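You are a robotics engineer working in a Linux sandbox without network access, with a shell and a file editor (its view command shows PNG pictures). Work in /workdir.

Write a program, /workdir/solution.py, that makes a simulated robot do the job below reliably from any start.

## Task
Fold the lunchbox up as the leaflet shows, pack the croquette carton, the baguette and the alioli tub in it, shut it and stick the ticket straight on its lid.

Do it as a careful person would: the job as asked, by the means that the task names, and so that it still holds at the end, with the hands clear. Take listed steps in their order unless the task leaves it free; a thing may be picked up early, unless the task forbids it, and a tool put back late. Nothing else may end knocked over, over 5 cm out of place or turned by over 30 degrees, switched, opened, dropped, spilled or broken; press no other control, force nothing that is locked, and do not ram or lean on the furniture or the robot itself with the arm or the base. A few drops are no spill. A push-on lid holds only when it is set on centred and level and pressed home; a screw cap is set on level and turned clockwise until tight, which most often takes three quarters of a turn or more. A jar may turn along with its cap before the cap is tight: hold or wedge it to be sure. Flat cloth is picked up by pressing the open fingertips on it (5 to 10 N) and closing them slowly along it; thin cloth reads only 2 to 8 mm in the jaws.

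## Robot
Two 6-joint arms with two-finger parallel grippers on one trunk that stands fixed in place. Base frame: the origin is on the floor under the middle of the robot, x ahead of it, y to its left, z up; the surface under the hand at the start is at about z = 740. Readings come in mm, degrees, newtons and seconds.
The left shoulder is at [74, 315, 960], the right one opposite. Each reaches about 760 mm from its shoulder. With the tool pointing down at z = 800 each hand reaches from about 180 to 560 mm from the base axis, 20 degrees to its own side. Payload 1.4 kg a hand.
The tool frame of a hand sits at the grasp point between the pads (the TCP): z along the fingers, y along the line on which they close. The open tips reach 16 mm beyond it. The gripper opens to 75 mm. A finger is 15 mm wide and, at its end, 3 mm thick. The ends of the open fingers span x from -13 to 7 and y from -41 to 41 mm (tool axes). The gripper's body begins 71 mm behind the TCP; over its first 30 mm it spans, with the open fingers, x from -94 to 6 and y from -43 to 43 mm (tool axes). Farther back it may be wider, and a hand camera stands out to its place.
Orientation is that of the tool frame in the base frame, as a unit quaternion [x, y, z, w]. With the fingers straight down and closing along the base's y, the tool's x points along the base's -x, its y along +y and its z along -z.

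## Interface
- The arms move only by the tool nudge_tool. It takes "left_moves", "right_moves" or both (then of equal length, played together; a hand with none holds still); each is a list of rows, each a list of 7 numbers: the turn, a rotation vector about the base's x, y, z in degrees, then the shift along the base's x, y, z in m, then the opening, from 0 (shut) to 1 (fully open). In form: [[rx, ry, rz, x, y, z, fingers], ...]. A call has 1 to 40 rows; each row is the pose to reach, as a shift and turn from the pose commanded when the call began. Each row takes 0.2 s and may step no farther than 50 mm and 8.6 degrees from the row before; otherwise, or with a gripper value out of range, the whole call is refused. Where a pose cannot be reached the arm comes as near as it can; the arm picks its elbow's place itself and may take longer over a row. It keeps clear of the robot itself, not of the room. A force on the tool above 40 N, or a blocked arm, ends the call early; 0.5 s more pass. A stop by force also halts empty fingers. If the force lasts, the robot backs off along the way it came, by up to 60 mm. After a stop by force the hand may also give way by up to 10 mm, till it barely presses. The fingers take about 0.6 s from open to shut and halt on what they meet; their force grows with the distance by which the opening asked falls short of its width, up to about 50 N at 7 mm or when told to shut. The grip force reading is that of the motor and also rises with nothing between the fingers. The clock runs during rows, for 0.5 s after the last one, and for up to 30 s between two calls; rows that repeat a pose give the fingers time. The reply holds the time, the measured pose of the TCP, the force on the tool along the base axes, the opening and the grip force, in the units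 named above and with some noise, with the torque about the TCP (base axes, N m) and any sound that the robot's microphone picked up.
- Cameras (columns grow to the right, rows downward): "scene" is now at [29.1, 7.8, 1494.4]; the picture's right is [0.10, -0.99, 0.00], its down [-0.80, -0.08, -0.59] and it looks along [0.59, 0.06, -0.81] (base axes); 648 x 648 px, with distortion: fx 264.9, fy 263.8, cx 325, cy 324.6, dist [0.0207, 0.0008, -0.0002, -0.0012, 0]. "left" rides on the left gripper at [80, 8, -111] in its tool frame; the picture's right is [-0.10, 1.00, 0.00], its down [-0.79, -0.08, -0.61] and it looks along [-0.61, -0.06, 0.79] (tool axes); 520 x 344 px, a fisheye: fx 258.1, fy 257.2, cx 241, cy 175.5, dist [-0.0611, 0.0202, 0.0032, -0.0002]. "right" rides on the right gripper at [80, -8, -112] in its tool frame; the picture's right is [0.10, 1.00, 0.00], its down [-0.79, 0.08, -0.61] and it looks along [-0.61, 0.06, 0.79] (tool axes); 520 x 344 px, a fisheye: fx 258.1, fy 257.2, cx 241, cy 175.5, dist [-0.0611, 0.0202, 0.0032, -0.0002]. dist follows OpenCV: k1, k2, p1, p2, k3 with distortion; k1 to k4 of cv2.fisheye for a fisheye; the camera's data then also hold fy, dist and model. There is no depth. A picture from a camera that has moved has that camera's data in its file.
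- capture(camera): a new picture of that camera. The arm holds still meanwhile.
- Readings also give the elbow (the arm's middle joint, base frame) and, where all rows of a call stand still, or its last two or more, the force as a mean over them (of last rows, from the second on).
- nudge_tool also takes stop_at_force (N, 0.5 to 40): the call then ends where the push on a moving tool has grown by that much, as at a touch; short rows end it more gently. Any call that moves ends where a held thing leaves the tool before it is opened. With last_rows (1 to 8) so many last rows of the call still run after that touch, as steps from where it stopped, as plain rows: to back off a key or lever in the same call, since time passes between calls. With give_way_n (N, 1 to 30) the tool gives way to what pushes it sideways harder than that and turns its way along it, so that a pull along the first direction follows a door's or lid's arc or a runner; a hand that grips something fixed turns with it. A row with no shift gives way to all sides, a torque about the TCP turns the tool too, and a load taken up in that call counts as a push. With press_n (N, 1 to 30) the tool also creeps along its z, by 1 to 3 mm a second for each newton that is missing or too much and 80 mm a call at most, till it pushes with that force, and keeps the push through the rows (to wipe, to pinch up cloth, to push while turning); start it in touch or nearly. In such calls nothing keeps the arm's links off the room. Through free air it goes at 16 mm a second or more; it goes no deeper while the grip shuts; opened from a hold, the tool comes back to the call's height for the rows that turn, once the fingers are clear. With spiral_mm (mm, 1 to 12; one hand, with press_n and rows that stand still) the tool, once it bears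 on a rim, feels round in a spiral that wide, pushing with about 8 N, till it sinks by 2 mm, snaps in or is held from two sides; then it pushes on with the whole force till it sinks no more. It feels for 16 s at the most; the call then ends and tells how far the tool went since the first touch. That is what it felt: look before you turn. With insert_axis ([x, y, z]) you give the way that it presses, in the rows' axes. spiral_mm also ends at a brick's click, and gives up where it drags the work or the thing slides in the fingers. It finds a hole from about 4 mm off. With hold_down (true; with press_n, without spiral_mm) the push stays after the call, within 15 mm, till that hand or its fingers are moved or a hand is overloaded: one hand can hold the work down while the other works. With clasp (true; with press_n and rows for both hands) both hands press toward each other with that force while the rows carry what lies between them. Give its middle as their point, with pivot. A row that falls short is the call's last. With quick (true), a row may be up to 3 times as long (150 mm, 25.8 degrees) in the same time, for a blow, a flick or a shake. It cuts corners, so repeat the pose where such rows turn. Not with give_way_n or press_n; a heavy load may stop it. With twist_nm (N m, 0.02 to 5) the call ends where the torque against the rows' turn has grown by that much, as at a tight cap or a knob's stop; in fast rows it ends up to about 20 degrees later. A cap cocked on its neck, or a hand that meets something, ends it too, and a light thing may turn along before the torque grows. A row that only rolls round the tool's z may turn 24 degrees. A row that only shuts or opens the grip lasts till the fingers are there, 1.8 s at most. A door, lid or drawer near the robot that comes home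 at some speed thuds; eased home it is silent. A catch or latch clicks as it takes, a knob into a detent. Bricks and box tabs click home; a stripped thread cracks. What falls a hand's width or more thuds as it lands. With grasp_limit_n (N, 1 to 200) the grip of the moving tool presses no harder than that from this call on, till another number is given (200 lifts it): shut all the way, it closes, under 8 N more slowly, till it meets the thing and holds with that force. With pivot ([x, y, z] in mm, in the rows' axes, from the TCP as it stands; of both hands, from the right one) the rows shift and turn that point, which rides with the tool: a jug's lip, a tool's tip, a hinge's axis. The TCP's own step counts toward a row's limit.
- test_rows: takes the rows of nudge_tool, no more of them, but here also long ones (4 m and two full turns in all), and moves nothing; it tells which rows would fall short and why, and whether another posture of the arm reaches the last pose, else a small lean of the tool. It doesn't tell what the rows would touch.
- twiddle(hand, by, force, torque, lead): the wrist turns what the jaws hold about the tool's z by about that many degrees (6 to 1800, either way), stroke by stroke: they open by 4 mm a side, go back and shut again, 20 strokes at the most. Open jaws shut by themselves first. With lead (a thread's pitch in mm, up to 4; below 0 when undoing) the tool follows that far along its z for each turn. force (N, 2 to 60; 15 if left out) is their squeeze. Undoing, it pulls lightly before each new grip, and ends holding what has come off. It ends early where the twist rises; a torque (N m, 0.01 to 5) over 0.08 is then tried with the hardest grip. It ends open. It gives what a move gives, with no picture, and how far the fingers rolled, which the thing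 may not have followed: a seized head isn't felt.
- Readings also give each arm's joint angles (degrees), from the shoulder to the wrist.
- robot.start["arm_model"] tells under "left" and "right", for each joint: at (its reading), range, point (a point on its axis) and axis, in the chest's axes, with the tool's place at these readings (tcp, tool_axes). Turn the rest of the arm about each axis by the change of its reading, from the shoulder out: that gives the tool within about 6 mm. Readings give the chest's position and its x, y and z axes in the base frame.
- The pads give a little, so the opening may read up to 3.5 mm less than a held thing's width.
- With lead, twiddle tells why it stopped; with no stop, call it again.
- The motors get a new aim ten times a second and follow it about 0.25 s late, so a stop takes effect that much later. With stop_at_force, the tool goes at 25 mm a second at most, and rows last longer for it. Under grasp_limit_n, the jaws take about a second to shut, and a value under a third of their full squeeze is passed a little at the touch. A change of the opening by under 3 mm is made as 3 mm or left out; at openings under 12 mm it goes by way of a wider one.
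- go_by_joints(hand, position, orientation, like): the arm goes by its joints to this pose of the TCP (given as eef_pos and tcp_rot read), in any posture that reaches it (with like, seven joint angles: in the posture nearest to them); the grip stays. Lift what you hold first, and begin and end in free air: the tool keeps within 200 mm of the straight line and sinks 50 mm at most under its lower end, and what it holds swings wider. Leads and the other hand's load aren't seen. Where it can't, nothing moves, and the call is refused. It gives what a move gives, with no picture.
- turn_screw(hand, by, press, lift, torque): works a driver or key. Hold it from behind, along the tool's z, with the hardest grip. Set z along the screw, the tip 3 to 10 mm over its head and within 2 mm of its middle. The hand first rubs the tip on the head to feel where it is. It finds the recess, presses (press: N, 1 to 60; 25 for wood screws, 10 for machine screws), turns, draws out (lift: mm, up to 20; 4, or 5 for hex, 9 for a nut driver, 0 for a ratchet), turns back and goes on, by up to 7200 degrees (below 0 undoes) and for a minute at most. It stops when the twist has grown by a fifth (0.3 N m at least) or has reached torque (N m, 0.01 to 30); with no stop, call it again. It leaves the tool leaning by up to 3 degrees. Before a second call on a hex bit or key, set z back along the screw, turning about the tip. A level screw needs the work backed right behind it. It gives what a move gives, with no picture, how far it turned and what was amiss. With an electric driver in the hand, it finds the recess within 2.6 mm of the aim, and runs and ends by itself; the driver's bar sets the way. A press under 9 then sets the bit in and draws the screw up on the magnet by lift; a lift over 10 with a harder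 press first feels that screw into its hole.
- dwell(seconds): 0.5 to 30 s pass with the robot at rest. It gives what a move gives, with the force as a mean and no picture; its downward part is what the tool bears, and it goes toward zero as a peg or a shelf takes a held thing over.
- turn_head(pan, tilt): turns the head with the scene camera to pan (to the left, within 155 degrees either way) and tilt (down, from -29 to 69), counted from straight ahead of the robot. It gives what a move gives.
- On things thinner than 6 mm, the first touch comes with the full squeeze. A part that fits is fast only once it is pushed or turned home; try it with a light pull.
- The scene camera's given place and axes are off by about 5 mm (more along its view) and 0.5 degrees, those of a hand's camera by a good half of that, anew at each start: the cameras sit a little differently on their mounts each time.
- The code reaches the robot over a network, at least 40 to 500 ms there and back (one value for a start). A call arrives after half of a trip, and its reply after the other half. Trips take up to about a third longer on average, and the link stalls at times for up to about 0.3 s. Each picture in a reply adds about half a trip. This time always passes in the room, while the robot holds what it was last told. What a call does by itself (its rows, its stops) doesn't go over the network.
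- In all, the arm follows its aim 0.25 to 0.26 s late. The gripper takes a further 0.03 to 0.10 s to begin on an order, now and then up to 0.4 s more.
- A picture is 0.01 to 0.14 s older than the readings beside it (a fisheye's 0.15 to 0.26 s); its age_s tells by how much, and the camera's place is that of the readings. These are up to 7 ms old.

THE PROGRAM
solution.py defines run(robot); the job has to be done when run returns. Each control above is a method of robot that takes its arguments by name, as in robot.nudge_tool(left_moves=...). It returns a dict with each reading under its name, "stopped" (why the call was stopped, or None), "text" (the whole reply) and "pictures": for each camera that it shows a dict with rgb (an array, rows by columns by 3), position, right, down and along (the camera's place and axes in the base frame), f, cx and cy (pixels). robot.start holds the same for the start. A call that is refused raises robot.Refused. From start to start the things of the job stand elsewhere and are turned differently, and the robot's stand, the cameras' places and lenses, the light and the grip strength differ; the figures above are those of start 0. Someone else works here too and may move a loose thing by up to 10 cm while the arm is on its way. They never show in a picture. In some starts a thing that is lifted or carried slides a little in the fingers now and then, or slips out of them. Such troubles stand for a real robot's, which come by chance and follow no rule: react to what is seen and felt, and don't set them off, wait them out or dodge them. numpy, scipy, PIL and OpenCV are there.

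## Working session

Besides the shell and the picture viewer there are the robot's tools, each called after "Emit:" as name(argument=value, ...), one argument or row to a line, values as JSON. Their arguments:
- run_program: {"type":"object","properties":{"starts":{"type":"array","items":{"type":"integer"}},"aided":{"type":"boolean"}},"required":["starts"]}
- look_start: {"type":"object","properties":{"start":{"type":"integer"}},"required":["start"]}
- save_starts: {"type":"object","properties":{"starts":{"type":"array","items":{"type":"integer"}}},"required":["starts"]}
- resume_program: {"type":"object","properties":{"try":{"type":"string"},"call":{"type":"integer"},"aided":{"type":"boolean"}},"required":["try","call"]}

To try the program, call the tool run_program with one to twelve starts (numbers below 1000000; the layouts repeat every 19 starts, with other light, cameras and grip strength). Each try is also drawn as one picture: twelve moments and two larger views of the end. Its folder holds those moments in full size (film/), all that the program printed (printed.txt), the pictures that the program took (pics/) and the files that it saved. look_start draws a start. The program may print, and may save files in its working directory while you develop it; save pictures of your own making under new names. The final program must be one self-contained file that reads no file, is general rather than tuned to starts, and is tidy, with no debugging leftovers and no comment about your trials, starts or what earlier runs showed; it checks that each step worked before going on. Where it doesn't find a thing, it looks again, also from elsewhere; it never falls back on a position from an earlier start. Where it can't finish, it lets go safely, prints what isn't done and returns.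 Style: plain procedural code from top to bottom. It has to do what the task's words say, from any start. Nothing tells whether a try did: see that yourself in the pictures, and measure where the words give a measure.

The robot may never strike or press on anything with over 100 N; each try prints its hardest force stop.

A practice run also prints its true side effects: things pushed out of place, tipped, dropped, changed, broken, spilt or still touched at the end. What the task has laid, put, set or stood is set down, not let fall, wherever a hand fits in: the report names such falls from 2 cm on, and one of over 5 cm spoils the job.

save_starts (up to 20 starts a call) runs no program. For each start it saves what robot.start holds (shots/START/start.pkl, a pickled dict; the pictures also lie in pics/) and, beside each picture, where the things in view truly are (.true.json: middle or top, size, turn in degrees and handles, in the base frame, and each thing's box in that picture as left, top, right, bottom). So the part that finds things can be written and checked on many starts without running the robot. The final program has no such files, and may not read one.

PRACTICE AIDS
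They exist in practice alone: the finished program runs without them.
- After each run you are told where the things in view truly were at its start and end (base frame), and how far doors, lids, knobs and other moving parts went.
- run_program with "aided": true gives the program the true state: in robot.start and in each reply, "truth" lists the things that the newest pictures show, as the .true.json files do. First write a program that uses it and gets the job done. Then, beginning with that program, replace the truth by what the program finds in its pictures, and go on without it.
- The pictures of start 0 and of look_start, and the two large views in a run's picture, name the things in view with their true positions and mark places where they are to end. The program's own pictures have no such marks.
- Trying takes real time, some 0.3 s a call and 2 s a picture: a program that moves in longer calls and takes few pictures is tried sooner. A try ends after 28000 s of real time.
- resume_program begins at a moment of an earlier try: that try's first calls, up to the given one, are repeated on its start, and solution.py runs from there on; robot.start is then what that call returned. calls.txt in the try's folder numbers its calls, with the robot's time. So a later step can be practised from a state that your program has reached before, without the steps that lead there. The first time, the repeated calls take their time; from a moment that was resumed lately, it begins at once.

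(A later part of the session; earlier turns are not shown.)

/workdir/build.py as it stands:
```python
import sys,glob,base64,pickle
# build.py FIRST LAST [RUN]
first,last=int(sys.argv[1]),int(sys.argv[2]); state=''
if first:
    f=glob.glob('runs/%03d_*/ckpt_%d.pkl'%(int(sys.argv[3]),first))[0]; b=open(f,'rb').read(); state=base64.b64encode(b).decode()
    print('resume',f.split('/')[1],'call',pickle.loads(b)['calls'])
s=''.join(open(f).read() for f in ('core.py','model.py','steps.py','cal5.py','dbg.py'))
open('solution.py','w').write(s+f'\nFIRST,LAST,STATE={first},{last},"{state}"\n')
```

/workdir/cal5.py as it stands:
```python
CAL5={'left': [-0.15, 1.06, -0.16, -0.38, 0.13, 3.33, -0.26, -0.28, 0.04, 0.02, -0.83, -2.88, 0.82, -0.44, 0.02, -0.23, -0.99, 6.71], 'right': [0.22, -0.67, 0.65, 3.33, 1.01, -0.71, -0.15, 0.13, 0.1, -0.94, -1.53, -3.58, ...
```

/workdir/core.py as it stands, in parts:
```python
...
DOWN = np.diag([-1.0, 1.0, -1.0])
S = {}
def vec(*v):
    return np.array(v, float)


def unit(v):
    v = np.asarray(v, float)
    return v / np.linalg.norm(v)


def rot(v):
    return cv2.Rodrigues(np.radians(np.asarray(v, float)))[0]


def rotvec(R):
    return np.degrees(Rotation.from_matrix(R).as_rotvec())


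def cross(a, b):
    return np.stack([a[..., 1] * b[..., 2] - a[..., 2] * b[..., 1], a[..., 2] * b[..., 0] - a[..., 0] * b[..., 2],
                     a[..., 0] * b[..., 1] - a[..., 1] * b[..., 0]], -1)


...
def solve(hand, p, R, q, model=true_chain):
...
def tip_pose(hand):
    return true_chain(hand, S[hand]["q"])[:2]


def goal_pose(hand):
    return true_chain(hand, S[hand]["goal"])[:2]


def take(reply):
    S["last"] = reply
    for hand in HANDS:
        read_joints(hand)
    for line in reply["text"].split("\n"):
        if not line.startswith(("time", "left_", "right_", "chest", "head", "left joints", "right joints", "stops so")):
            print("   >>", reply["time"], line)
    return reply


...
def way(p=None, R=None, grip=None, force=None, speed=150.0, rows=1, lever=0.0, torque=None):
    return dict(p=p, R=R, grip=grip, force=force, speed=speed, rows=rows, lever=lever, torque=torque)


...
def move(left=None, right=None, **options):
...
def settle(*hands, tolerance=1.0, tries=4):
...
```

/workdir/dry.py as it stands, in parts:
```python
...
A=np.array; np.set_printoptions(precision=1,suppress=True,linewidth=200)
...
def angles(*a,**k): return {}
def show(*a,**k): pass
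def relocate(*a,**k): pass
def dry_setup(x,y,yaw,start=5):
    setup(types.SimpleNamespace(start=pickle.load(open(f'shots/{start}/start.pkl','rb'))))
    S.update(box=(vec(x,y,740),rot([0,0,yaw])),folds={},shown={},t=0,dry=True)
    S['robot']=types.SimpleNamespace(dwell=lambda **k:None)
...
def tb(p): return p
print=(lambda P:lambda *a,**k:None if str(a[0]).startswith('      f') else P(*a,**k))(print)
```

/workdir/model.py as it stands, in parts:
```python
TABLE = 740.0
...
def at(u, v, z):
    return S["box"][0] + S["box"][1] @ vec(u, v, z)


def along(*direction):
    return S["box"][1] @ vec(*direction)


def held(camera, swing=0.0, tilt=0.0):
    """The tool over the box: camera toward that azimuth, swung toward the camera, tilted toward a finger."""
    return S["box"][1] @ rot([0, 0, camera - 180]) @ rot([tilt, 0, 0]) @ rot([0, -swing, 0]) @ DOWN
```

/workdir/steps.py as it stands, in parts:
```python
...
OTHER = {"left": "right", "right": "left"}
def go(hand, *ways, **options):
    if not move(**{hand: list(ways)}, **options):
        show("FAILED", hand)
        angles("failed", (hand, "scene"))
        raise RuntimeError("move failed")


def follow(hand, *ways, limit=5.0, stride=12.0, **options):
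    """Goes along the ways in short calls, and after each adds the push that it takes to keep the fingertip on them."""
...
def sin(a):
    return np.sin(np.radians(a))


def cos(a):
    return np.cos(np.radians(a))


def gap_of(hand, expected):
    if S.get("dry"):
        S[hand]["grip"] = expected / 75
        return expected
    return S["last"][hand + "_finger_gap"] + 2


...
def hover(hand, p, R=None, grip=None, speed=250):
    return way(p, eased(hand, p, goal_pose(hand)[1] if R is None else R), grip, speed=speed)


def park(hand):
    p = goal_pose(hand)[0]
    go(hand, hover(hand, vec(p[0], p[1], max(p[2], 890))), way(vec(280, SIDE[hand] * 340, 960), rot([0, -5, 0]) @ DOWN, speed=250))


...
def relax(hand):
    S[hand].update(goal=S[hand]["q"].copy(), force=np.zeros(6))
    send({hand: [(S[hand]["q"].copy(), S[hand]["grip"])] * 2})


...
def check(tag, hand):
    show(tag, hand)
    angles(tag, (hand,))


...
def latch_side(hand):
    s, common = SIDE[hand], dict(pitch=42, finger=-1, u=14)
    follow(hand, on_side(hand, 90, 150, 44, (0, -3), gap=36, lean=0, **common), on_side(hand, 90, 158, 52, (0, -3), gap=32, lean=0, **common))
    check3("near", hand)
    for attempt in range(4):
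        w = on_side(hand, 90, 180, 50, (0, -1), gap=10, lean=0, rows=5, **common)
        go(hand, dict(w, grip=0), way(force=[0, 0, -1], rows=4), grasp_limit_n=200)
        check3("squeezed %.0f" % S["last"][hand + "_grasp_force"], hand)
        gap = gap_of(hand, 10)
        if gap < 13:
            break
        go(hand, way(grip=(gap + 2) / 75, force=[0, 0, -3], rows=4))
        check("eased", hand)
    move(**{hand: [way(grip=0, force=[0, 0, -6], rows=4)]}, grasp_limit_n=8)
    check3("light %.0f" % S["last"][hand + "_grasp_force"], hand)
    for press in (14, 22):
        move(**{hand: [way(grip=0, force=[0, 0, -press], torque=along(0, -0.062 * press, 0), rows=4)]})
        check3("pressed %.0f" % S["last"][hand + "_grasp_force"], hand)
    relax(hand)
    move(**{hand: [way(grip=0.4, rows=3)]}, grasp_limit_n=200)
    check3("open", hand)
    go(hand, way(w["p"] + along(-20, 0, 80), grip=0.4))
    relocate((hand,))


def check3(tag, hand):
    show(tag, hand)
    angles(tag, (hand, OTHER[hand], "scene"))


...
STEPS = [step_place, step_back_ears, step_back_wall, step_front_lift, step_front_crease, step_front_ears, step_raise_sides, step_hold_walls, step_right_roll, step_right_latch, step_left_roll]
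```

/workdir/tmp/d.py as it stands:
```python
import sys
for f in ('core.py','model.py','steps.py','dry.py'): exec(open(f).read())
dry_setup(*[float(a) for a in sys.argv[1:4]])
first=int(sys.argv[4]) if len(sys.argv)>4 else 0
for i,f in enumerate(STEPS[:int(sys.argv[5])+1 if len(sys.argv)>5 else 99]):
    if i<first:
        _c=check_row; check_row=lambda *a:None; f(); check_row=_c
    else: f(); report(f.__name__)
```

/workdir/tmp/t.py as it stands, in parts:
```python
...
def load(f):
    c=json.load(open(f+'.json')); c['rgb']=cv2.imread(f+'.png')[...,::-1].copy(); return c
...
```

View /workdir/runs/053_start5/film.png

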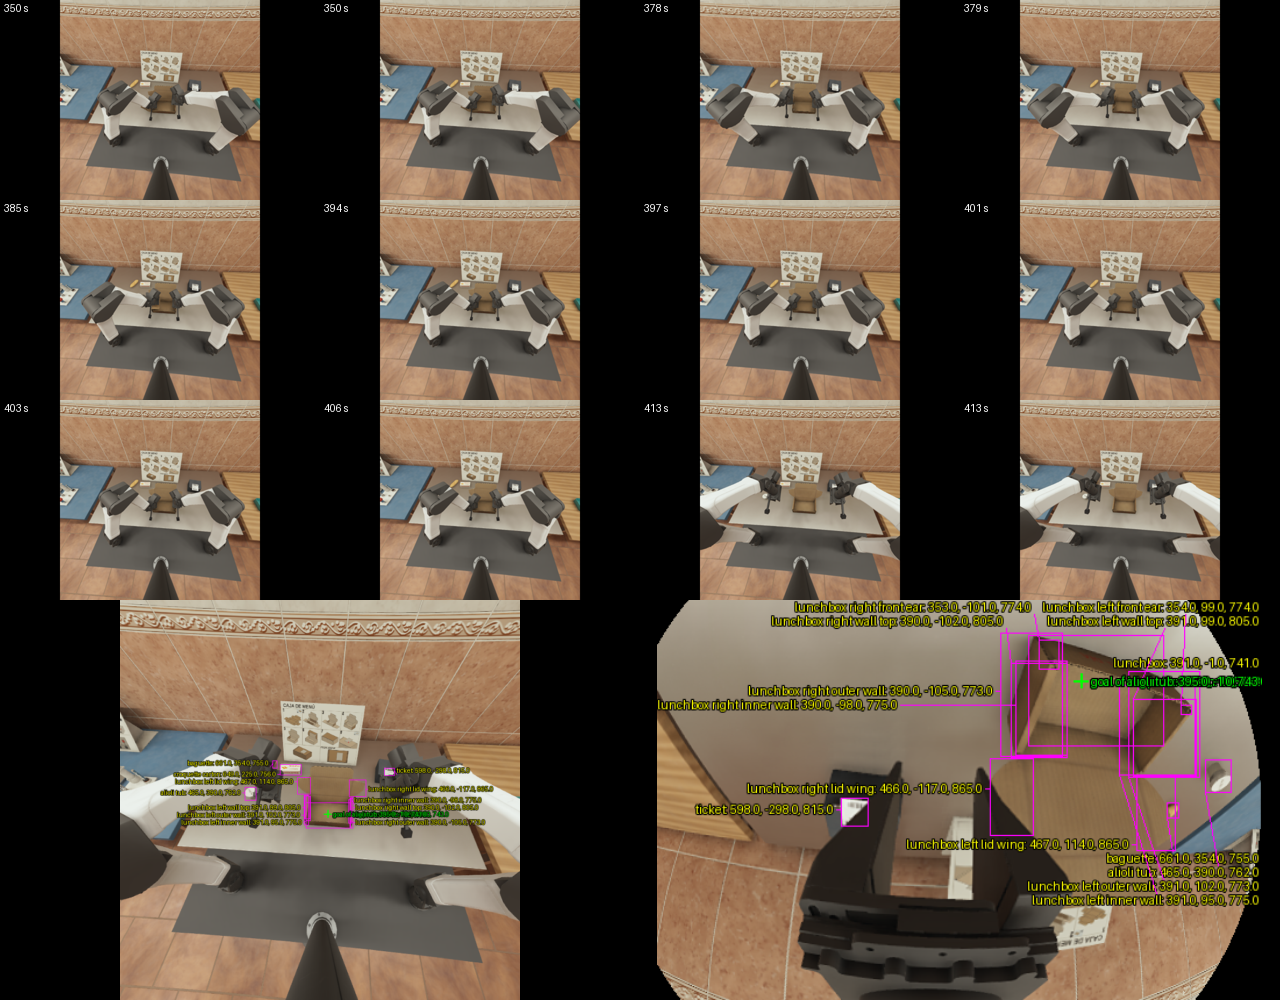

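```bash
cd /workdir && python3 - <<'E'
s=open('steps.py').read()
s=s.replace('for press in (14, 22):','for press in (16, 24, 32):')
s=s.replace('''    show(tag, hand)
    angles(tag, (hand, OTHER[hand], "scene"))''','''    show(tag, hand)
    angles(tag, (hand, OTHER[hand]))''')
open('steps.py','w').write(s)
E
python3 build.py 8 10 49
```

```text
resume 049_start5 call 241
```

Emit:
resume_program(
  try="049_start5",
  call=241,
  aided=true,
)

```text
start 5: the program crashed; ended at 356 s after 61 calls; force stops 0; side effects: menu box left front ear is still touched; menu box left back ear is still touched; menu box right side is still touched; menu box right roll is still touched; picture: runs/054_start5/film.png
truly, at the start (base frame, mm): lunchbox middle [352.0, 15.0, 741.0], turned -94.0 degrees; croquette carton middle [649.0, 225.0, 756.0], turned -86.0 degrees; lunchbox inside top [356.0, 14.0, 743.0], turned -94.0 degrees; baguette middle [661.0, 354.0, 755.0], turned 151.0 degrees; alioli tub middle [465.0, 390.0, 762.0], turned 42.0 degrees; ticket middle [598.0, -298.0, 815.0], turned -98.0 degrees; lunchbox left inner wall middle [365.0, 218.0, 741.0], turned to 0.0 degrees (shut 90.0, open 0.0); lunchbox right front ear middle [252.0, -107.0, 741.0], turned to -0.0 degrees (shut 90.0, open 0.0); lunchbox left wall top middle [363.0, 184.0, 741.0], turned to 0.0 degrees (shut 90.0, open 0.0); lunchbox left outer wall middle [361.0, 149.0, 741.0], turned to 0.0 degrees (shut 90.0, open 0.0); lunchbox front wall middle [260.0, 21.0, 741.0], turned to 0.0 degrees (shut 90.0, open 0.0); lunchbox right outer wall middle [343.0, -120.0, 741.0], turned to 0.0 degrees (shut 90.0, open 0.0); lunchbox right wall top middle [341.0, -155.0,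 741.0], turned to 0.0 degrees (shut 90.0, open 0.0); lunchbox left back ear middle [452.0, 136.0, 741.0], turned to 0.0 degrees (shut 90.0, open 0.0); lunchbox left front ear middle [269.0, 148.0, 741.0], turned to -0.0 degrees (shut 90.0, open 0.0); lunchbox right inner wall middle [339.0, -189.0, 741.0], turned to 0.0 degrees (shut 90.0, open 0.0)
truly, at the end (base frame, mm): lunchbox middle [389.0, 2.0, 741.0], turned -89.0 degrees; croquette carton middle [649.0, 225.0, 756.0], turned -86.0 degrees; lunchbox inside top [393.0, 2.0, 743.0], turned -89.0 degrees; baguette middle [661.0, 354.0, 755.0], turned 151.0 degrees; alioli tub middle [465.0, 390.0, 762.0], turned 42.0 degrees; ticket middle [598.0, -298.0, 815.0], turned -98.0 degrees; lunchbox right inner wall middle [391.0, -94.0, 774.0], turned to 91.0 degrees (shut 90.0, open 0.0); lunchbox right outer wall middle [391.0, -101.0, 773.0], turned to 89.5 degrees (shut 90.0, open 0.0); lunchbox left outer wall middle [387.0, 130.0, 761.0], turned to 38.1 degrees (shut 90.0, open 0.0); lunchbox left front ear middle [351.0, 101.0, 774.0], turned to 91.4 degrees (shut 90.0, open 0.0); lunchbox left back ear middle [422.0, 102.0, 772.0], turned to 91.2 degrees (shut 90.0, open 0.0); lunchbox right front ear middle [355.0, -99.0, 774.0], turned to 89.5 degrees (shut 90.0, open 0.0); lunchbox right wall top middle [391.0, -98.0, 805.0], turned to 88.4 degrees (shut 90.0, open 0.0); lunchbox left wall top middle [386.0, 157.0, 783.0], turned to 7.9 degrees (shut 90.0, open 0.0); lunchbox left inner wall middle [386.0, 181.0, 808.0], turned to 1.3 degrees (shut 90.0, open 0.0); lunchbox back wall middle [451.0, 3.0, 773.0], turned to 89.4 degrees (shut 90.0, open 0.0)
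truly, parts that move: lunchbox left inner wall turns from 90 (shut) to 0 (open) degrees: 0 at the start, 0 to 1.3 on the way, 1.3 at the end; lunchbox right front ear turns from 90 (shut) to 0 (open) degrees: -0 at the start, -0 to 90.1 on the way, 89.5 at the end; lunchbox left wall top turns from 90 (shut) to 0 (open) degrees: 0 at the start, 0 to 8 on the way, 7.9 at the end; lunchbox left outer wall turns from 90 (shut) to 0 (open) degrees: 0 at the start, 0 to 38.2 on the way, 38.1 at the end; lunchbox front wall turns from 90 (shut) to 0 (open) degrees: 0 at the start, 0 to 85.9 on the way, 85.9 at the end; lunchbox right outer wall turns from 90 (shut) to 0 (open) degrees: 0 at the start, 0 to 90.4 on the way, 89.5 at the end; lunchbox right wall top turns from 90 (shut) to 0 (open) degrees: 0 at the start, 0 to 97.9 on the way, 88.4 at the end; lunchbox left back ear turns from 90 (shut) to 0 (open) degrees: 0 at the start, 0 to 91.7 on the way, 91.2 at the end
LO=38 LT=8 RFE=90 RI=112 RO=90 RT=68
light 10 t=347 r tip [ 13.6 -97.5  15.5] err [-0.4  2.4  0.9] rot 0.6 F [1. 1. 7.] M [-12.  -6.   3.] gap 9.0
  ## light 10 #286 [389.1   3.    1.1]  front=86 LBE=92 LFE=92 LI=1 LO=38 LT=8 RFE=90 RI=111 RO=90 RT=69
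   >> 348.6 heard: click, click
pressed 12 t=349 r tip [ 12.1 -97.9  12.2] err [-1.9  1.9 -2.4] rot 0.6 F [-1.  1. 15.] M [-13.  -7.   2.] gap 9.3
  ## pressed 12 #289 [389.1   3.    1.1]  front=86 LBE=92 LFE=92 LI=1 LO=38 LT=8 RFE=90 RI=100 RO=90 RT=80
pressed 9 t=351 r tip [  8.6 -99.6   6.7] err [-5.4  0.3 -7.9] rot 1.3 F [ 0.  1. 20.] M [-13.  45.   6.] gap 9.3
  ## pressed 9 #292 [389.1   3.    1.1]  front=86 LBE=92 LFE=92 LI=1 LO=38 LT=8 RFE=90 RI=99 RO=90 RT=81
   >> 352.3 right hand out of reach, approached as far as the arm can: row 4 (row 4: the arm would meet the robot's body; short by 8.0 mm and 1.0 degrees)
pressed 10 t=352 r tip [   6.8 -100.     3.4] err [0. 0. 0.] rot 0.0 F [ 0. -0. 22.] M [-13.  47.   6.] gap 9.3
  ## pressed 10 #295 [389.1   3.    1.1]  front=86 LBE=92 LFE=92 LI=1 LO=38 LT=8 RFE=90 RI=95 RO=90 RT=86
   >> 354.8 right hand out of reach, approached as far as the arm can: row 1 (row 1: the arm would meet the robot's body; short by 7.0 mm and 1.0 degrees)
open t=355 r tip [  6.3 -90.9   4.5] err [0. 0. 0.] rot 0.0 F [ 0.  4. 24.] M [-70. 123. -26.] gap 29.7
  ## open #299 [389.1   2.    1.1]  back=89 LBE=91 LFE=91 LI=1 LO=38 LT=8 RFE=90 RI=91 RO=90 RT=88
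   >> 355.8 right hand out of reach, approached as far as the arm can: row 1 (row 1: the arm would meet the robot's body; short by 26.0 mm and 1.0 degrees)
FAILED t=356 r tip [  6.3 -90.9   4.5] err [0. 0. 0.] rot 0.0 F [ 2.  4. 24.] M [-63. 115. -25.] gap 29.7
  ## failed #302 [389.1   2.    1.1]  back=89 LBE=91 LFE=91 LI=1 LO=38 LT=8 RFE=90 RI=91 RO=90 RT=88
Traceback (most recent call last):
  File "solution.py", line 827, in run
    STEPS[i]()
    ~~~~~~~~^^
  File "solution.py", line 751, in step_right_latch
    latch_side("right")
    ~~~~~~~~~~^^^^^^^^^
  File "solution.py", line 683, in latch_side
    go(hand, way(w["p"] + along(-20, 0, 80), grip=0.4))
    ~~^^^^^^^^^^^^^^^^^^^^^^^^^^^^^^^^^^^^^^^^^^^^^^^^^
  File "solution.py", line 305, in go
    raise RuntimeError("move failed")
RuntimeError: move failed
```

```bash
cd /workdir
python3 - <<'E'
s=open('steps.py').read()
a=s.index('''    move(**{hand: [way(grip=0, force=[0, 0, -6], rows=4)]}'''); b=s.index('def check3')
s=s[:a]+'''    S["clicks"] = 0
    move(**{hand: [way(grip=0, force=[0, 0, -6], rows=4)]}, grasp_limit_n=8)
    for press in (15, 21):
        move(**{hand: [way(grip=0, force=[0, 0, -press], torque=along(0, -0.04 * press, 0), rows=4)]})
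        check3("pressed %.0f" % S["last"][hand + "_grasp_force"], hand)
    relax(hand)
    move(**{hand: [way(grip=0.4, rows=3)]}, grasp_limit_n=200)
    go(hand, way(w["p"] + along(-25, 0, 75), grip=0.4))
    relocate((hand,))
    if S["clicks"] < 2 or True:
        R, p = held(180, 12), at(-10, s * 99.8, 67)
        go(hand, way(p + [0, 0, 20], R, 0), way(p + [0, 0, 5]))
        settle(hand)
        go(hand, way(p, speed=15), way(force=[0, 0, -12], rows=2), way(force=[0, 0, -28], rows=4))
        check3("tip press", hand)
        go(hand, way(rows=3), way(p + along(-15, 0, 40), held(180, 25)))
        relocate((hand,))


'''+s[b:]
open('steps.py','w').write(s)
c=open('core.py').read()
c=c.replace('''    for line in reply["text"].split("\\n"):
        if not''','''    for line in reply["text"].split("\\n"):
        if line.startswith("heard"):
            S["clicks"] = S.get("clicks", 0) + line.count("click")
        if not''')
open('core.py','w').write(c)
E
python3 tmp/d.py 337 2 -2 9 10; python3 build.py 8 10 49
```

```text
lean 41.99812602448183 radius 41.998605659700004 box [368.   0. 740.]
== step_right_latch t=355 r:[ 33   8 107 -17  97  32]..[ 44  26 137  39 118  36]
     right PLATE -20 cam [  14. -100.   15.]
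     left left front ear 0 finger [12. 99. 11.]
     left left back ear 0 finger [12. 99. 11.]
     right lid 1 rail [ -10. -100.   87.]
     right tuck 1 rail [ -10. -100.   67.]
     right right front ear 0 finger [ 14. -97.  16.]
     right right back ear 0 finger [ 14. -97.  16.]
     right right outer 0 finger [ 14. -93.  18.]
     right right top 0 finger [ 14. -97.  16.]
     right right inner 0 finger [ 14. -93.  18.]
     right right wing 2 rail [ -10. -100.   72.]
== step_left_roll t=424 r:[ 24 -10 119   4  98  22]..[ 40  22 129  53 109  36] l:[  8 -13 107 -24  82  18]..[ 44  27 155  53 118  36]
     left lid 1 rail [-10. 100.  87.]
     left tuck 1 rail [-10. 100.  67.]
     left left front ear 0 finger [12. 99. 11.]
     left left back ear 0 finger [12. 99. 11.]
     left left outer 0 finger [14. 93. 18.]
     left left top 0 finger [14. 97. 16.]
     left left inner 0 finger [ 14. 162.  82.]
     left left wing 2 rail [-10. 100.  72.]
     right right front ear 0 finger [  -5. -100.   30.]
     right right back ear 4 finger [  -5. -100.   30.]
     right right outer 2 finger [  -5. -100.   30.]
     right right top 0 finger [  -5. -100.   30.]
     right right inner 2 finger [  -5. -100.   30.]
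     left PLATE -20 cam [ 14. 100.  15.]
resume 049_start5 call 241
```

Emit:
resume_program(
  try="049_start5",
  call=241,
  aided=true,
)

```text
start 5: the program ran to its end; ended at 432 s after 140 calls; force stops 0; side effects: none; picture: runs/055_start5/film.png
truly, at the start (base frame, mm): lunchbox middle [352.0, 15.0, 741.0], turned -94.0 degrees; croquette carton middle [649.0, 225.0, 756.0], turned -86.0 degrees; lunchbox inside top [356.0, 14.0, 743.0], turned -94.0 degrees; baguette middle [661.0, 354.0, 755.0], turned 151.0 degrees; alioli tub middle [465.0, 390.0, 762.0], turned 42.0 degrees; ticket middle [598.0, -298.0, 815.0], turned -98.0 degrees; lunchbox left inner wall middle [365.0, 218.0, 741.0], turned to 0.0 degrees (shut 90.0, open 0.0); lunchbox right front ear middle [252.0, -107.0, 741.0], turned to -0.0 degrees (shut 90.0, open 0.0); lunchbox left wall top middle [363.0, 184.0, 741.0], turned to 0.0 degrees (shut 90.0, open 0.0); lunchbox left outer wall middle [361.0, 149.0, 741.0], turned to 0.0 degrees (shut 90.0, open 0.0); lunchbox front wall middle [260.0, 21.0, 741.0], turned to 0.0 degrees (shut 90.0, open 0.0); lunchbox right outer wall middle [343.0, -120.0, 741.0], turned to 0.0 degrees (shut 90.0, open 0.0); lunchbox right wall top middle [341.0, -155.0, 741.0], turned to 0.0 degrees (shut 90.0, open 0.0); lunchbox left back ear middle [452.0, 136.0, 741.0], turned to 0.0 degrees (shut 90.0, open 0.0); lunchbox left front ear middle [269.0, 148.0, 741.0], turned to -0.0 degrees (shut 90.0, open 0.0); lunchbox right inner wall middle [339.0, -189.0, 741.0], turned to 0.0 degrees (shut 90.0, open 0.0)
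truly, at the end (base frame, mm): lunchbox middle [394.0, -1.0, 741.0], turned -89.0 degrees; croquette carton middle [649.0, 225.0, 756.0], turned -86.0 degrees; lunchbox inside top [398.0, -1.0, 743.0], turned -89.0 degrees; baguette middle [661.0, 354.0, 755.0], turned 151.0 degrees; alioli tub middle [465.0, 390.0, 762.0], turned 42.0 degrees; ticket middle [598.0, -298.0, 815.0], turned -98.0 degrees; lunchbox right lid wing middle [461.0, -115.0, 865.0], turned to -0.1 degrees (shut 90.0, open 0.0); lunchbox left lid wing middle [457.0, 116.0, 865.0], turned to -0.1 degrees (shut 90.0, open 0.0); lunchbox left wall top middle [393.0, 99.0, 805.0], turned to 87.0 degrees (shut 90.0, open 0.0); lunchbox right wall top middle [396.0, -101.0, 805.0], turned to 90.0 degrees (shut 90.0, open 0.0); lunchbox left outer wall middle [392.0, 103.0, 773.0], turned to 89.6 degrees (shut 90.0, open 0.0); lunchbox right outer wall middle [396.0, -104.0, 773.0], turned to 89.6 degrees (shut 90.0, open 0.0); lunchbox left inner wall middle [393.0, 96.0, 774.0], turned to 92.4 degrees (shut 90.0, open 0.0); lunchbox right inner wall middle [396.0, -97.0, 773.0], turned to 89.3 degrees (shut 90.0, open 0.0); lunchbox tuck flap middle [463.0, 0.0, 952.0], turned to 0.0 degrees (shut 90.0, open 0.0); lunchbox lid middle [459.0, 0.0, 864.0], turned to -1.5 degrees (shut 90.0, open 0.0)
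truly, parts that move: lunchbox left inner wall turns from 90 (shut) to 0 (open) degrees: 0 at the start, 0 to 110.6 on the way, 92.4 at the end; lunchbox right front ear turns from 90 (shut) to 0 (open) degrees: -0 at the start, -0 to 90.2 on the way, 89.5 at the end; lunchbox left wall top turns from 90 (shut) to 0 (open) degrees: 0 at the start, 0 to 99.1 on the way, 87 at the end; lunchbox left outer wall turns from 90 (shut) to 0 (open) degrees: 0 at the start, 0 to 90.4 on the way, 89.6 at the end; lunchbox front wall turns from 90 (shut) to 0 (open) degrees: 0 at the start, 0 to 89.2 on the way, 89.2 at the end; lunchbox right outer wall turns from 90 (shut) to 0 (open) degrees: 0 at the start, 0 to 90.4 on the way, 89.6 at the end; lunchbox right wall top turns from 90 (shut) to 0 (open) degrees: 0 at the start, 0 to 97.9 on the way, 90 at the end; lunchbox left back ear turns from 90 (shut) to 0 (open) degrees: 0 at the start, 0 to 91.7 on the way, 89.6 at the end
 LFE=91 LI=1 LO=38 LT=8 RFE=90 RI=89 RO=90 RT=90
left off t=371 l tip [-23.9 200.6 173.4] err [6.1 0.6 3.4] rot 3.1 F [-1.  0. -2.] M [-8. -6.  4.] gap 30.3
  ## left off #311 [390.7   2.    1.9]  back=89 front=87 LI=1 RBE=90 RFE=90 RI=90 RO=90 RT=91
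  ## at #312 [390.7   2.    1.9]  back=89 front=87 LI=1 lid=-2 RFE=90 RI=90 RO=90 RT=91
up t=392 l tip [13.  97.6 92.7] err [-1.   2.9 -3.1] rot 0.4 F [-2.  3.  1.] M [-0. -6. -6.] gap 19.8
  ## up #331 [393.   -0.3   0.6]  LBE=91 LFE=90 LI=8 LO=90 LT=24 RFE=90 RI=90 RO=90 RT=91
level t=397 l tip [12.8 93.3 69.9] err [-1.2 -1.1 -1. ] rot 1.1 F [ 2. -0.  5.] M [-6.  0.  7.] gap 60.6
  ## level #338 [392.7  -0.3   0.9]  LBE=91 LFE=90 LI=11 LO=90 LT=81 RFE=90 RI=90 RO=90 RT=91
down t=401 l tip [12.1 91.9 38.7] err [-1.9  0.4 -1.6] rot 0.8 F [-0. -1.  4.] M [-13.   5.  -2.] gap 37.8
  ## down #344 [392.9   0.    1.1]  front=88 LBE=90 LFE=90 LI=46 LO=90 LT=99 RFE=90 RI=90 RO=90 RT=91
near t=405 l tip [15.2 92.  19.2] err [1.2 0.3 0.9] rot 0.3 F [ 1. -1.  3.] M [-6.  6. -2.] gap 32.1
  ## near #350 [392.8   0.    1.1]  back=89 front=88 LFE=90 LI=61 LO=90 LT=99 RFE=90 RI=90 RO=90 RT=91
squeezed 53 t=408 l tip [16.9 97.5 19. ] err [ 2.9 -2.4  4.4] rot 1.1 F [-2. -1.  5.] M [ 11.   1. -16.] gap 8.4
  ## squeezed 53 #353 [394.1  -1.1   0.6]  front=87 LBE=90 LFE=90 LI=111 LO=90 LT=70 RFE=90 RI=89 RO=90 RT=91
   >> 411.4 heard: click, click
pressed 12 t=411 l tip [13.1 97.7 12.9] err [-0.9 -2.2 -1.8] rot 0.9 F [ 0. -1. 14.] M [  6.  -5. -11.] gap 9.3
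  ## pressed 12 #357 [394.1  -1.1   0.6]  front=89 LBE=90 LFE=90 LI=99 LO=90 LT=81 RFE=90 RI=89 RO=90 RT=91
pressed 10 t=413 l tip [ 10.5 100.    9.9] err [-3.5  0.1 -4.7] rot 1.0 F [ 1.  0. 18.] M [  2.  21. -17.] gap 9.3
  ## pressed 10 #360 [394.1  -1.1   0.6]  front=89 LFE=90 LI=99 LO=90 LT=82 RFE=90 RI=89 RO=90 RT=91
  ## at #364 [394.4  -1.    0.9]  front=89 LFE=90 LI=98 LO=90 LT=82 RFE=90 RI=89 RO=90 RT=91
tip press t=424 l tip [-16.8 103.   60.5] err [-6.8  3.2 -6.5] rot 1.5 F [-0.  0. 28.] M [-7. -4.  2.] gap 0.0
  ## tip press #372 [394.1  -1.    1.1]  front=89 LFE=90 LI=93 LO=90 LT=87 RFE=90 RI=89 RO=90 RT=91
  ## at #374 [394.1  -1.    1.1]  front=89 LFE=90 LI=92 LO=90 LT=87 RFE=90 RI=89 RO=90 RT=91
done t=432 l tip [-54.9 196.9 202.7] err [ 5.1 -3.1  2.7] rot 2.2 F [-1. -1. -1.] M [-4. -4.  4.] gap 0.0
  ## done #380 [394.   -1.    1.1]  LFE=90 LI=92 LO=90 LT=87 RFE=90 RI=89 RO=90 RT=90
  ## at #381 [394.   -1.    1.1]  LI=92 LO=90 LT=87 lid=-2 RI=89 RO=90 RT=90
```

```bash
cd /workdir
python3 - <<'E'
import json,glob,numpy as np
for n in range(19):
    T={}
    for f in glob.glob(f'shots/{n}/pics/*.true.json'):
        j=json.load(open(f)); 
        for t in j['things']: T[t['name']]=t
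    s=f'{n:2d} '
    for k in ('lunchbox','croquette carton','baguette','alioli tub','ticket'):
        t=T.get(k)
        s+= f"| {k[:4]} {t['centre'][0]:4.0f} {t['centre'][1]:4.0f} {t['yaw']:4.0f} " +(' '.join('%.0f'%x for x in t['size'])+' ' if n<3 or k=='baguette' else '') if t else f'| {k[:4]} ---- '
    print(s)
E
ls shots/0/pics; ls runs/055*/pics | tail -3
```

```text
 0 | lunc  313   19  -72 206 123 3 | croq  469  294   56 110 52 32 | bagu  677  387  -51 129 41 31 | alio  497  415   90 56 56 43 | tick  498 -266  -70 60 80 0 
 1 | lunc  303   20  -99 206 123 3 | croq  639  238  -94 110 52 32 | bagu  487  228  -50 129 41 31 | alio  265  286   88 56 56 43 | tick  371 -409 -100 60 80 0 
 2 | lunc  408   12 -111 206 123 3 | croq  725  191  180 110 52 32 | bagu  525  315  -71 129 41 31 | alio  739  339 -168 56 56 43 | tick  731 -395 -125 60 80 0 
 3 | lunc  347   22  -98 | croq  558  348  -30 | bagu  303  404 -124 129 41 31 | alio  431  369   38 | tick  405 -327  -75 
 4 | lunc  444  -32  -69 | croq  621  348   -4 | bagu  476  380 -166 129 41 31 | alio  664  527 -119 | tick  428 -394  -93 
 5 | lunc  352   15  -94 | croq  649  225  -86 | bagu  661  354  151 129 41 31 | alio  465  390   42 | tick  598 -298  -98 
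 6 | lunc  313 -139  -78 | croq  693  183 -104 | bagu  461  197  -85 129 41 31 | alio  425  331   35 | tick  395 -450 -113 
 7 | lunc  400  -27 -106 | croq  625  211  168 | bagu  545  324  168 129 41 31 | alio  486  490  -43 | tick  486 -320  -81 
 8 | lunc  432  -19  -64 | croq  712  230 -166 | bagu  501  314   -2 129 41 31 | alio  672  366   -1 | tick  652 -394 -103 
 9 | lunc  322   -9  -73 | croq  490  334  -24 | bagu  499  514  124 129 41 31 | alio  621  377 -119 | tick  533 -311  -74 
10 | lunc  305   19 -100 | croq  444  443  -89 | bagu  526  272  -91 129 41 31 | alio  591  484  149 | tick  360 -396  -82 
11 | lunc  245  -22  -99 | croq  585  176  -87 | bagu  432  222 -143 129 41 31 | alio  680  321 -172 | tick  513 -351  -51 
12 | lunc  314  -50  -73 | croq  390  237  104 | bagu  579  191  179 129 41 31 | alio  527  262  164 | tick  552 -406 -118 
13 | lunc  439 -112 -116 | croq  623  165 -178 | bagu  639   89  174 129 41 31 | alio  430  330   98 | tick  528 -492  -66 
14 | lunc  315   -8  -85 | croq  628  435   79 | bagu  445  270  -60 129 41 31 | alio  619  202  127 | tick  523 -338  -83 
15 | lunc  376  -50 -106 | croq  646  148  -68 | bagu  417  315   68 129 41 31 | alio  589  343  121 | tick  568 -440 -108 
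16 | lunc  255  -33  -77 | croq  397  320  -55 | bagu  432  203   -6 129 41 31 | alio  546  368  117 | tick  374 -455  -85 
17 | lunc  341   74 -118 | croq  577  290  157 | bagu  318  436   63 129 41 31 | alio  279  295   89 | tick  442 -407  -53 
18 | lunc  356  -50  -95 | croq  543  220 -140 | bagu  365  292   95 129 41 31 | alio  737  324  120 | tick  438 -430 -116 
000_left.json
000_left.png
000_left.true.json
000_right.json
000_right.png
000_right.true.json
000_scene.json
000_scene.png
000_scene.true.json
432_right.png
433_scene.json
433_scene.png
```

```bash
cd /workdir && python3 - <<'E'
import cv2,glob,numpy as np
fs=sorted(glob.glob('runs/055*/pics/*.png'))[-3:]
ims=[cv2.imread(f) for f in fs]
ims=[cv2.resize(i[::-1,::-1],(780,516),interpolation=cv2.INTER_CUBIC) if i.shape[0]<400 else cv2.resize(i[200:400,170:472],(780,516),interpolation=cv2.INTER_CUBIC) for i in ims]
cv2.imwrite('tmp/a.png',np.vstack([np.hstack(ims[:2]),np.hstack([ims[2],ims[2]*0])]))
E
```

```text
(no output)
```

View /workdir/tmp/a.png

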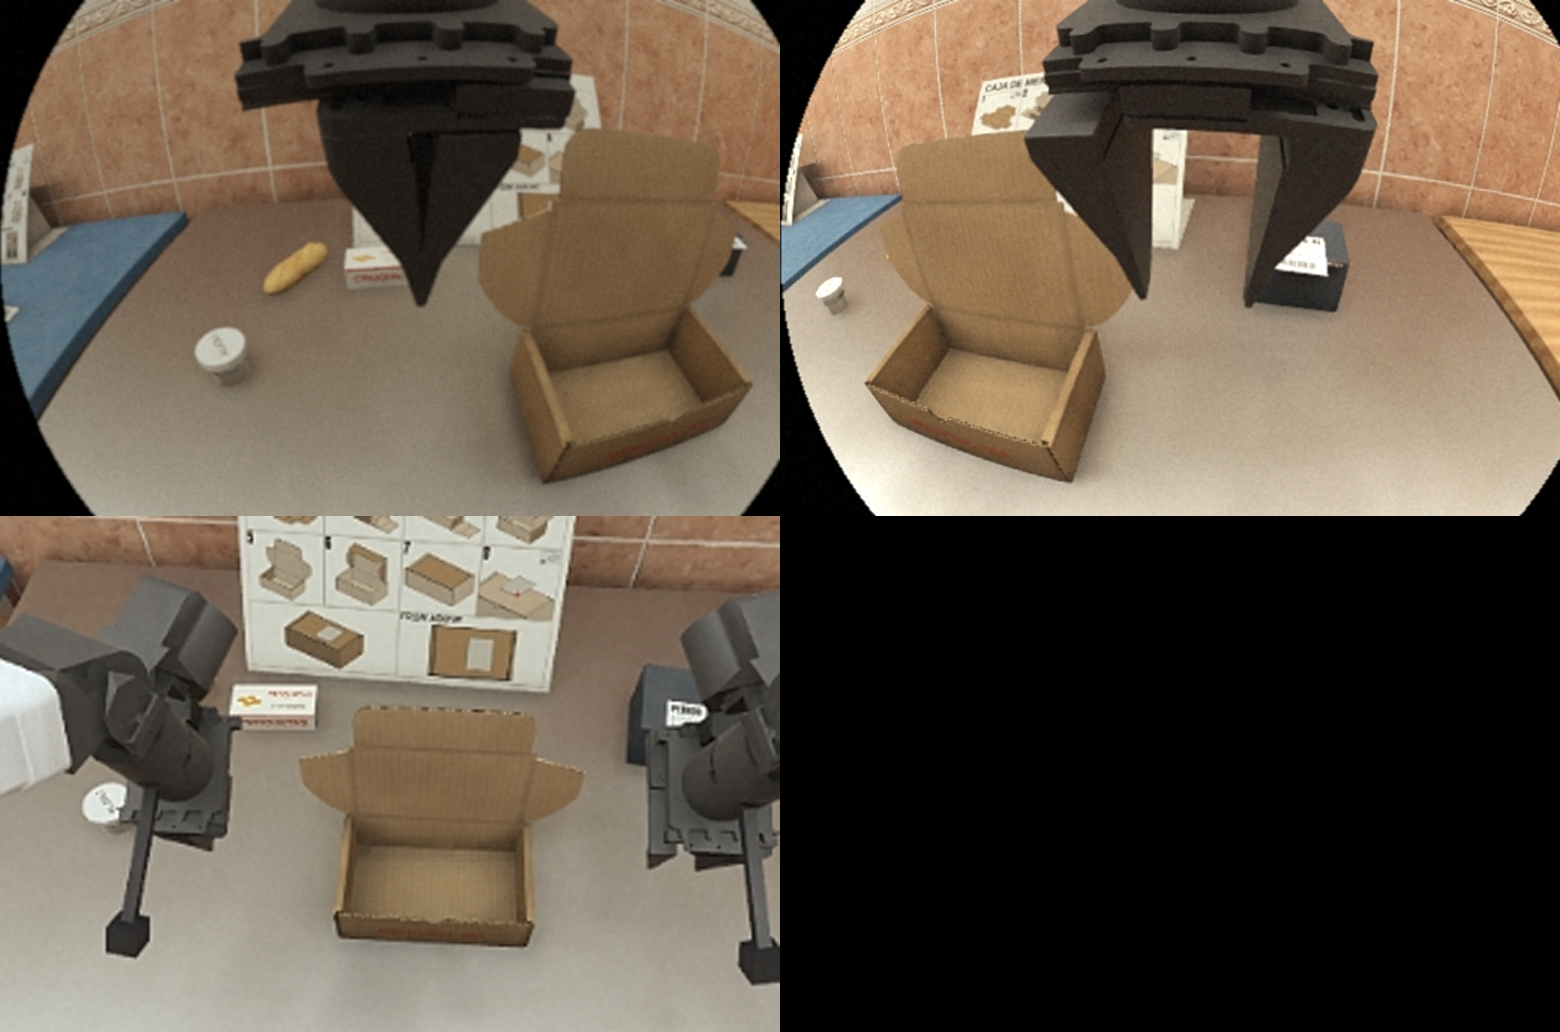

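```bash
cd /workdir && cat > tmp/reach.py <<'E'
import sys,json,glob
for f in ('core.py','model.py','steps.py','dry.py'): exec(open(f).read())
dry_setup(390,0,0)
h='left'; sh=S[h]['points'][0]; print(sh,S[h]['limits'].T)
def ok(p,R):
    q=np.array([np.degrees(np.arctan2(p[1]-sh[1],p[0]-sh[0]))*(-1),30,90,20,90,0.])
    q,m=solve(h,p,R,q); return m<1 and q[2]>12,q
for pitch in (0,10,20,30,40,50,60):
    for r in range(300,800,5):
        o,q=ok(vec(sh[0]+r,sh[1],755),held(180,pitch))
        if o: best=(r,q)
    print(pitch,best[0],best[1].round())
for n in range(19):
    T={}
    for f in glob.glob(f'shots/{n}/pics/*.true.json'):
        for t in json.load(open(f))['things']: T[t['name']]=t
    s=f'{n:2d} '
    for k in ('croquette carton','baguette','alioli tub'):
        t=T[k]; p=vec(*t['centre'][:2],755); d=p-sh; rad=np.degrees(np.arctan2(d[1],d[0]))
        rel=(t['yaw']-rad+90)%180-90 if k[0]!='a' else 0
        res=None
        for tilt in (0,8,16,24):
            for sw in range(0,61,5):
                for az in ((rad+rel+180,) if abs(rel)<62 else (rad+rel+180,rad+rel)):
                    for sg in (1,-1):
                        if not res and ok(p,held(az,sw,sg*tilt))[0]: res=(sw,tilt)
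        s+=f'| {k[:4]} r{np.hypot(*d[:2]):4.0f} rel{rel:4.0f} {str(res):9s}'
    print(s)
E
python3 tmp/reach.py
```

```text
[ 60.  300.  919.1] [[-148.  -88.    2.  -88.    2. -118.]
 [ 173.  118.  175.   88.  178.  118.]]
0 490 [-0. 84. 14. 82. 90. -0.]
10 535 [-0. 84. 14. 72. 90. -0.]
20 580 [-0. 84. 14. 62. 90. -0.]
30 625 [-0. 86. 14. 50. 90. -0.]
40 665 [-0. 84. 22. 34. 90. -0.]
50 705 [-0. 91. 14. 25. 90. -0.]
60 735 [-0. 94. 14. 12. 90. -0.]
 0 | croq r 409 rel  57 (0, 0)   | bagu r 623 rel -59 (55, 0)  | alio r 452 rel   0 (0, 0)   
 1 | croq r 582 rel -88 (0, 16)  | bagu r 433 rel -40 (0, 0)   | alio r 205 rel   0 (0, 0)   
 2 | croq r 674 rel   9 (45, 0)  | bagu r 465 rel -73 (0, 0)   | alio r 680 rel   0 (45, 0)  
 3 | croq r 500 rel -36 (5, 0)   | bagu r 264 rel  33 (0, 0)   | alio r 377 rel   0 (0, 0)   
 4 | croq r 563 rel  -9 (20, 0)  | bagu r 424 rel   3 (0, 0)   | alio r 645 rel   0 (35, 0)  
 5 | croq r 594 rel -79 (0, 16)  | bagu r 603 rel -34 (30, 0)  | alio r 415 rel   0 (0, 0)   
 6 | croq r 644 rel  86 (5, 24)  | bagu r 414 rel -71 (0, 0)   | alio r 366 rel   0 (0, 0)   
 7 | croq r 572 rel  -3 (20, 0)  | bagu r 486 rel -15 (0, 0)   | alio r 466 rel   0 (0, 0)   
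 8 | croq r 656 rel  20 (40, 0)  | bagu r 441 rel  -4 (0, 0)   | alio r 616 rel   0 (30, 0)  
 9 | croq r 431 rel -29 (0, 0)   | bagu r 488 rel -82 (0, 0)   | alio r 566 rel   0 (20, 0)  
10 | croq r 410 rel  71 (0, 0)   | bagu r 467 rel -88 (0, 0)   | alio r 562 rel   0 (20, 0)  
11 | croq r 539 rel -74 (0, 0)   | bagu r 380 rel  49 (0, 0)   | alio r 620 rel   0 (30, 0)  
12 | croq r 336 rel -65 (0, 0)   | bagu r 530 rel  11 (10, 0)  | alio r 469 rel   0 (0, 0)   
13 | croq r 579 rel  15 (20, 0)  | bagu r 616 rel  14 (30, 0)  | alio r 371 rel   0 (0, 0)   
14 | croq r 584 rel  66 (45, 0)  | bagu r 386 rel -56 (0, 0)   | alio r 568 rel   0 (20, 0)  
15 | croq r 605 rel -53 (40, 0)  | bagu r 357 rel  66 (0, 0)   | alio r 531 rel   0 (10, 0)  
16 | croq r 338 rel -58 (0, 0)   | bagu r 384 rel   9 (0, 0)   | alio r 491 rel   0 (0, 0)   
17 | croq r 517 rel -22 (10, 0)  | bagu r 292 rel  35 (0, 0)   | alio r 219 rel   0 (0, 0)   
18 | croq r 490 rel  49 (0, 0)   | bagu r 305 rel -83 (0, 0)   | alio r 677 rel   0 (45, 0)  
```

```bash
cd /workdir
cat > pack.py <<'E'


FOODS = {"baguette": dict(size=(129, 41, 31), grip=3.5, tip=9, place=(32, -16), lean=15),
         "alioli tub": dict(size=(56, 56, 43), grip=8, tip=30, place=(-13, 56), lean=0),
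         "croquette carton": dict(size=(110, 52, 32), grip=8, tip=21, place=(-17, -29), lean=-3)}


def bearing(hand, p):
    d = S[hand]["points"][0] - p
    return np.degrees(np.arctan2(d[1], d[0])) % 360


def facing(hand, p, turn, swing=0.0, tilt=0.0):
    """The tool at p with its camera turned by so much from the direction of its shoulder."""
    return rot([0, 0, bearing(hand, p) + turn - 180]) @ rot([tilt, 0, 0]) @ rot([0, -swing, 0]) @ DOWN


def turn_of(hand, p, R):
    camera = np.cross(R[:, 1], [0, 0, -1])
    return (np.degrees(np.arctan2(camera[1], camera[0])) - bearing(hand, p) + 180) % 360 - 180


def reachable(hand, p, R):
    q, miss = solve(hand, p, R, vec(180 - bearing(hand, p), 30, 90, 20, 90, 0))
    return miss < 1 and q[2] > 28 and abs(q[3]) < 82 and abs(q[5]) < 110


def travel(hand, p, R, grip=None, speed=220):
    """Ways to a pose that turn the wrist the way round that its range allows."""
    p0, R0 = goal_pose(hand)
    turn0, turn1 = turn_of(hand, p0, R0), turn_of(hand, p, R)
    lean0, lean1 = facing(hand, p0, turn0).T @ R0, facing(hand, p, turn1).T @ R
    ways = []
    for k in np.linspace(0, 1, 5)[1:]:
        between = p0 + (p - p0) * k
        ways.append(hover(hand, between, facing(hand, between, turn0 + (turn1 - turn0) * k) @ rot(k * rotvec(lean1 @ lean0.T)) @ lean0, grip, speed))
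    return ways


def grasps(name, x, y, yaw):
    p = vec(x, y, TABLE + FOODS[name]["tip"])
    turns = [0] if name == "alioli tub" else [(yaw + k - bearing("left", p) + 180) % 360 - 180 for k in (0, 180)]
    for swing in range(12, 49, 6):
        for turn in sorted(turns, key=abs):
            R = facing("left", p, turn, swing)
            tip = p + [0, 0, 4 * sin(swing)] + 9 * sin(swing) * unit(R[:, 2] * [1, 1, 0])
            if reachable("left", tip, R) and reachable("left", tip - 45 * R[:, 2] + [0, 0, 25], R):
                yield tip, R, swing


def pick(name, tip, R):
    food = FOODS[name]
    go("left", *travel("left", vec(*(tip - 60 * R[:, 2])[:2], TABLE + 130), R, 1), way(tip - 45 * R[:, 2] + [0, 0, 25], R))
    settle("left")
    go("left", way(tip - 20 * R[:, 2], speed=60))
    settle("left")
    go("left", way(tip, speed=30))
    settle("left")
    go("left", way(grip=0, rows=7), grasp_limit_n=food["grip"])
    check("gripped %.1f" % S["last"]["left_grasp_force"], "left")
    S["in hand"] = tip_pose("left")
    go("left", way(tip + [0, 0, 25], speed=40), hover("left", vec(*(tip - 40 * R[:, 2])[:2], TABLE + 120), speed=100))
    check("lifted", "left")


def set_down(name, centre, R, swing):
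    food = FOODS[name]
    tip = centre + [0, 0, food["tip"] + 4 * sin(swing)] + 9 * sin(swing) * unit(R[:, 2] - R[:, 1] * 0 - vec(0, 0, R[2, 2])) * [0, 1, 0]
    go("left", *travel("left", vec(*tip[:2], TABLE + 120), R, speed=150), way(tip + [0, 0, 68], speed=80))
    settle("left")
    check("above", "left")
    follow("left", way(tip + [0, 0, 1], R, 0, speed=30), limit=2, stride=18)
    check("down", "left")
    gap = gap_of("left", food["size"][1])
    move(left=[way(grip=(gap + 4) / 75, rows=3)])
    go("left", way(tip - 25 * R[:, 2], speed=30), way(tip - 75 * R[:, 2], speed=80), way(vec(*(tip - 75 * R[:, 2])[:2], TABLE + 130)))
    check("left", "left")


def drag_nearer(name, x, y, yaw):
    p = vec(x, y, TABLE + FOODS[name]["size"][2] + 3)
    turn = (yaw + 90 - bearing("left", p) + 90) % 180 - 90
    R = next(R for R in (facing("left", p, turn, swing) for swing in range(24, 61, 6)) if reachable("left", p + [0, 0, 40], R))
    go("left", *travel("left", p + [0, 0, 80], R, 0.65), way(p + [0, 0, 15], R))
    settle("left")
    go("left", way(p, speed=20), way(force=[0, 0, -3], rows=3))
    check("on top", "left")
    pull = vec(cos(bearing("left", p)), sin(bearing("left", p)), 0)
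    go("left", way(force=1.5 * pull - [0, 0, 3]), way(p + 110 * pull, force=1.5 * pull - [0, 0, 3], speed=50))
    check("dragged", "left")
    go("left", way(rows=2), way(p + 110 * pull + [0, 0, 90]))


def pack(name):
    food = FOODS[name]
    for attempt in range(4):
        go("left", *travel("left", vec(230, 470, 960), held(200, 10)))
        x, y, yaw = spot(name)
        options = list(grasps(name, x, y, yaw))
        if not options:
            drag_nearer(name, x, y, yaw)
            continue
        tip, R, swing = options[0]
        pick(name, tip, R)
        if swing > 30:
            set_down(name, at(-10, 225, 0), held(90, swing), swing)
            continue
        go("left", *travel("left", at(-15, 215, 120), held(90, swing), speed=150))
        set_down(name, at(*food["place"], 3), held(90, swing, food["lean"]), swing)
        go("left", way(at(-20, 200, 150)))
        return


def step_pack():
    park("right")
    for name in FOODS:
        pack(name)
        relocate(("left",))
        foods()


STEPS += [step_pack]
E
cat >> dbg.py <<'E'
def spot(name):
    angles('spot',('scene',))
    if name not in S['T']: angles('spot',('left',))
    t=S['T'][name]; return t['centre'][0],t['centre'][1],t['yaw']
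def foods():
    yaw=rotvec(S['box'][1])[2]
    print('   foods',*[f"| {n[:4]} {tb(A(S['T'][n]['centre'],float))} yaw {(S['T'][n]['yaw']-yaw)%180-90:.0f} tilt {S['T'][n]['tilt']}" for n in FOODS if n in S['T']])
E
cat >> dry.py <<'E'
DRYFOOD={'croquette carton':[649,225,-86],'baguette':[661,354,151],'alioli tub':[465,390,42]}; SEEN={}
def spot(name):
    SEEN[name]=SEEN.get(name,0)+1
    return DRYFOOD[name] if SEEN[name]==1 else (540,240,-86)
def foods(): pass
E
sed -i "s/'steps.py',/'steps.py','pack.py',/" build.py tmp/d.py
python3 - <<'E'
s=open('steps.py').read()
s=s.replace('R, p = held(180, 12), at(-10, s * 99.8, 67)','R, p = held(180, 22), at(-12, s * 99.8, 68)').replace('if S["clicks"] < 2 or True:','if S["clicks"] < 2 or True:')
open('steps.py','w').write(s)
E
python3 tmp/d.py 337 2 -2 11 11; python3 -c "
import sys
for f in ('core.py','model.py','steps.py','pack.py','dry.py'): exec(open(f).read())
dry_setup(390,0,0); print(held(90,0,15)[:,2], held(90,20,0)[:,2])"
```

```text
lean 41.99812602448183 radius 41.998605659700004 box [368.   0. 740.]
== step_pack t=608 r:[ -9 -11 110  53  89  -9]..[ 24  -6 119  71  98  22] l:[-44 -18  37  12  54 -98]..[ 48  70 128  76  96  17]
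     left front 3 finger [-17. -31.  26.]
     left back 3 finger [ 32. -17.  14.]
     left lid 2 rail [ 32. -17.  14.]
     left tuck 6 rail [ 32. -17. 107.]
     left right wing 8 rail [ 32. -17.  14.]
[ 0.3  0.  -1. ] [ 0.  -0.3 -0.9]
```

```bash
cd /workdir && python3 build.py 11 11 55
```

```text
resume 055_start5 call 380
```

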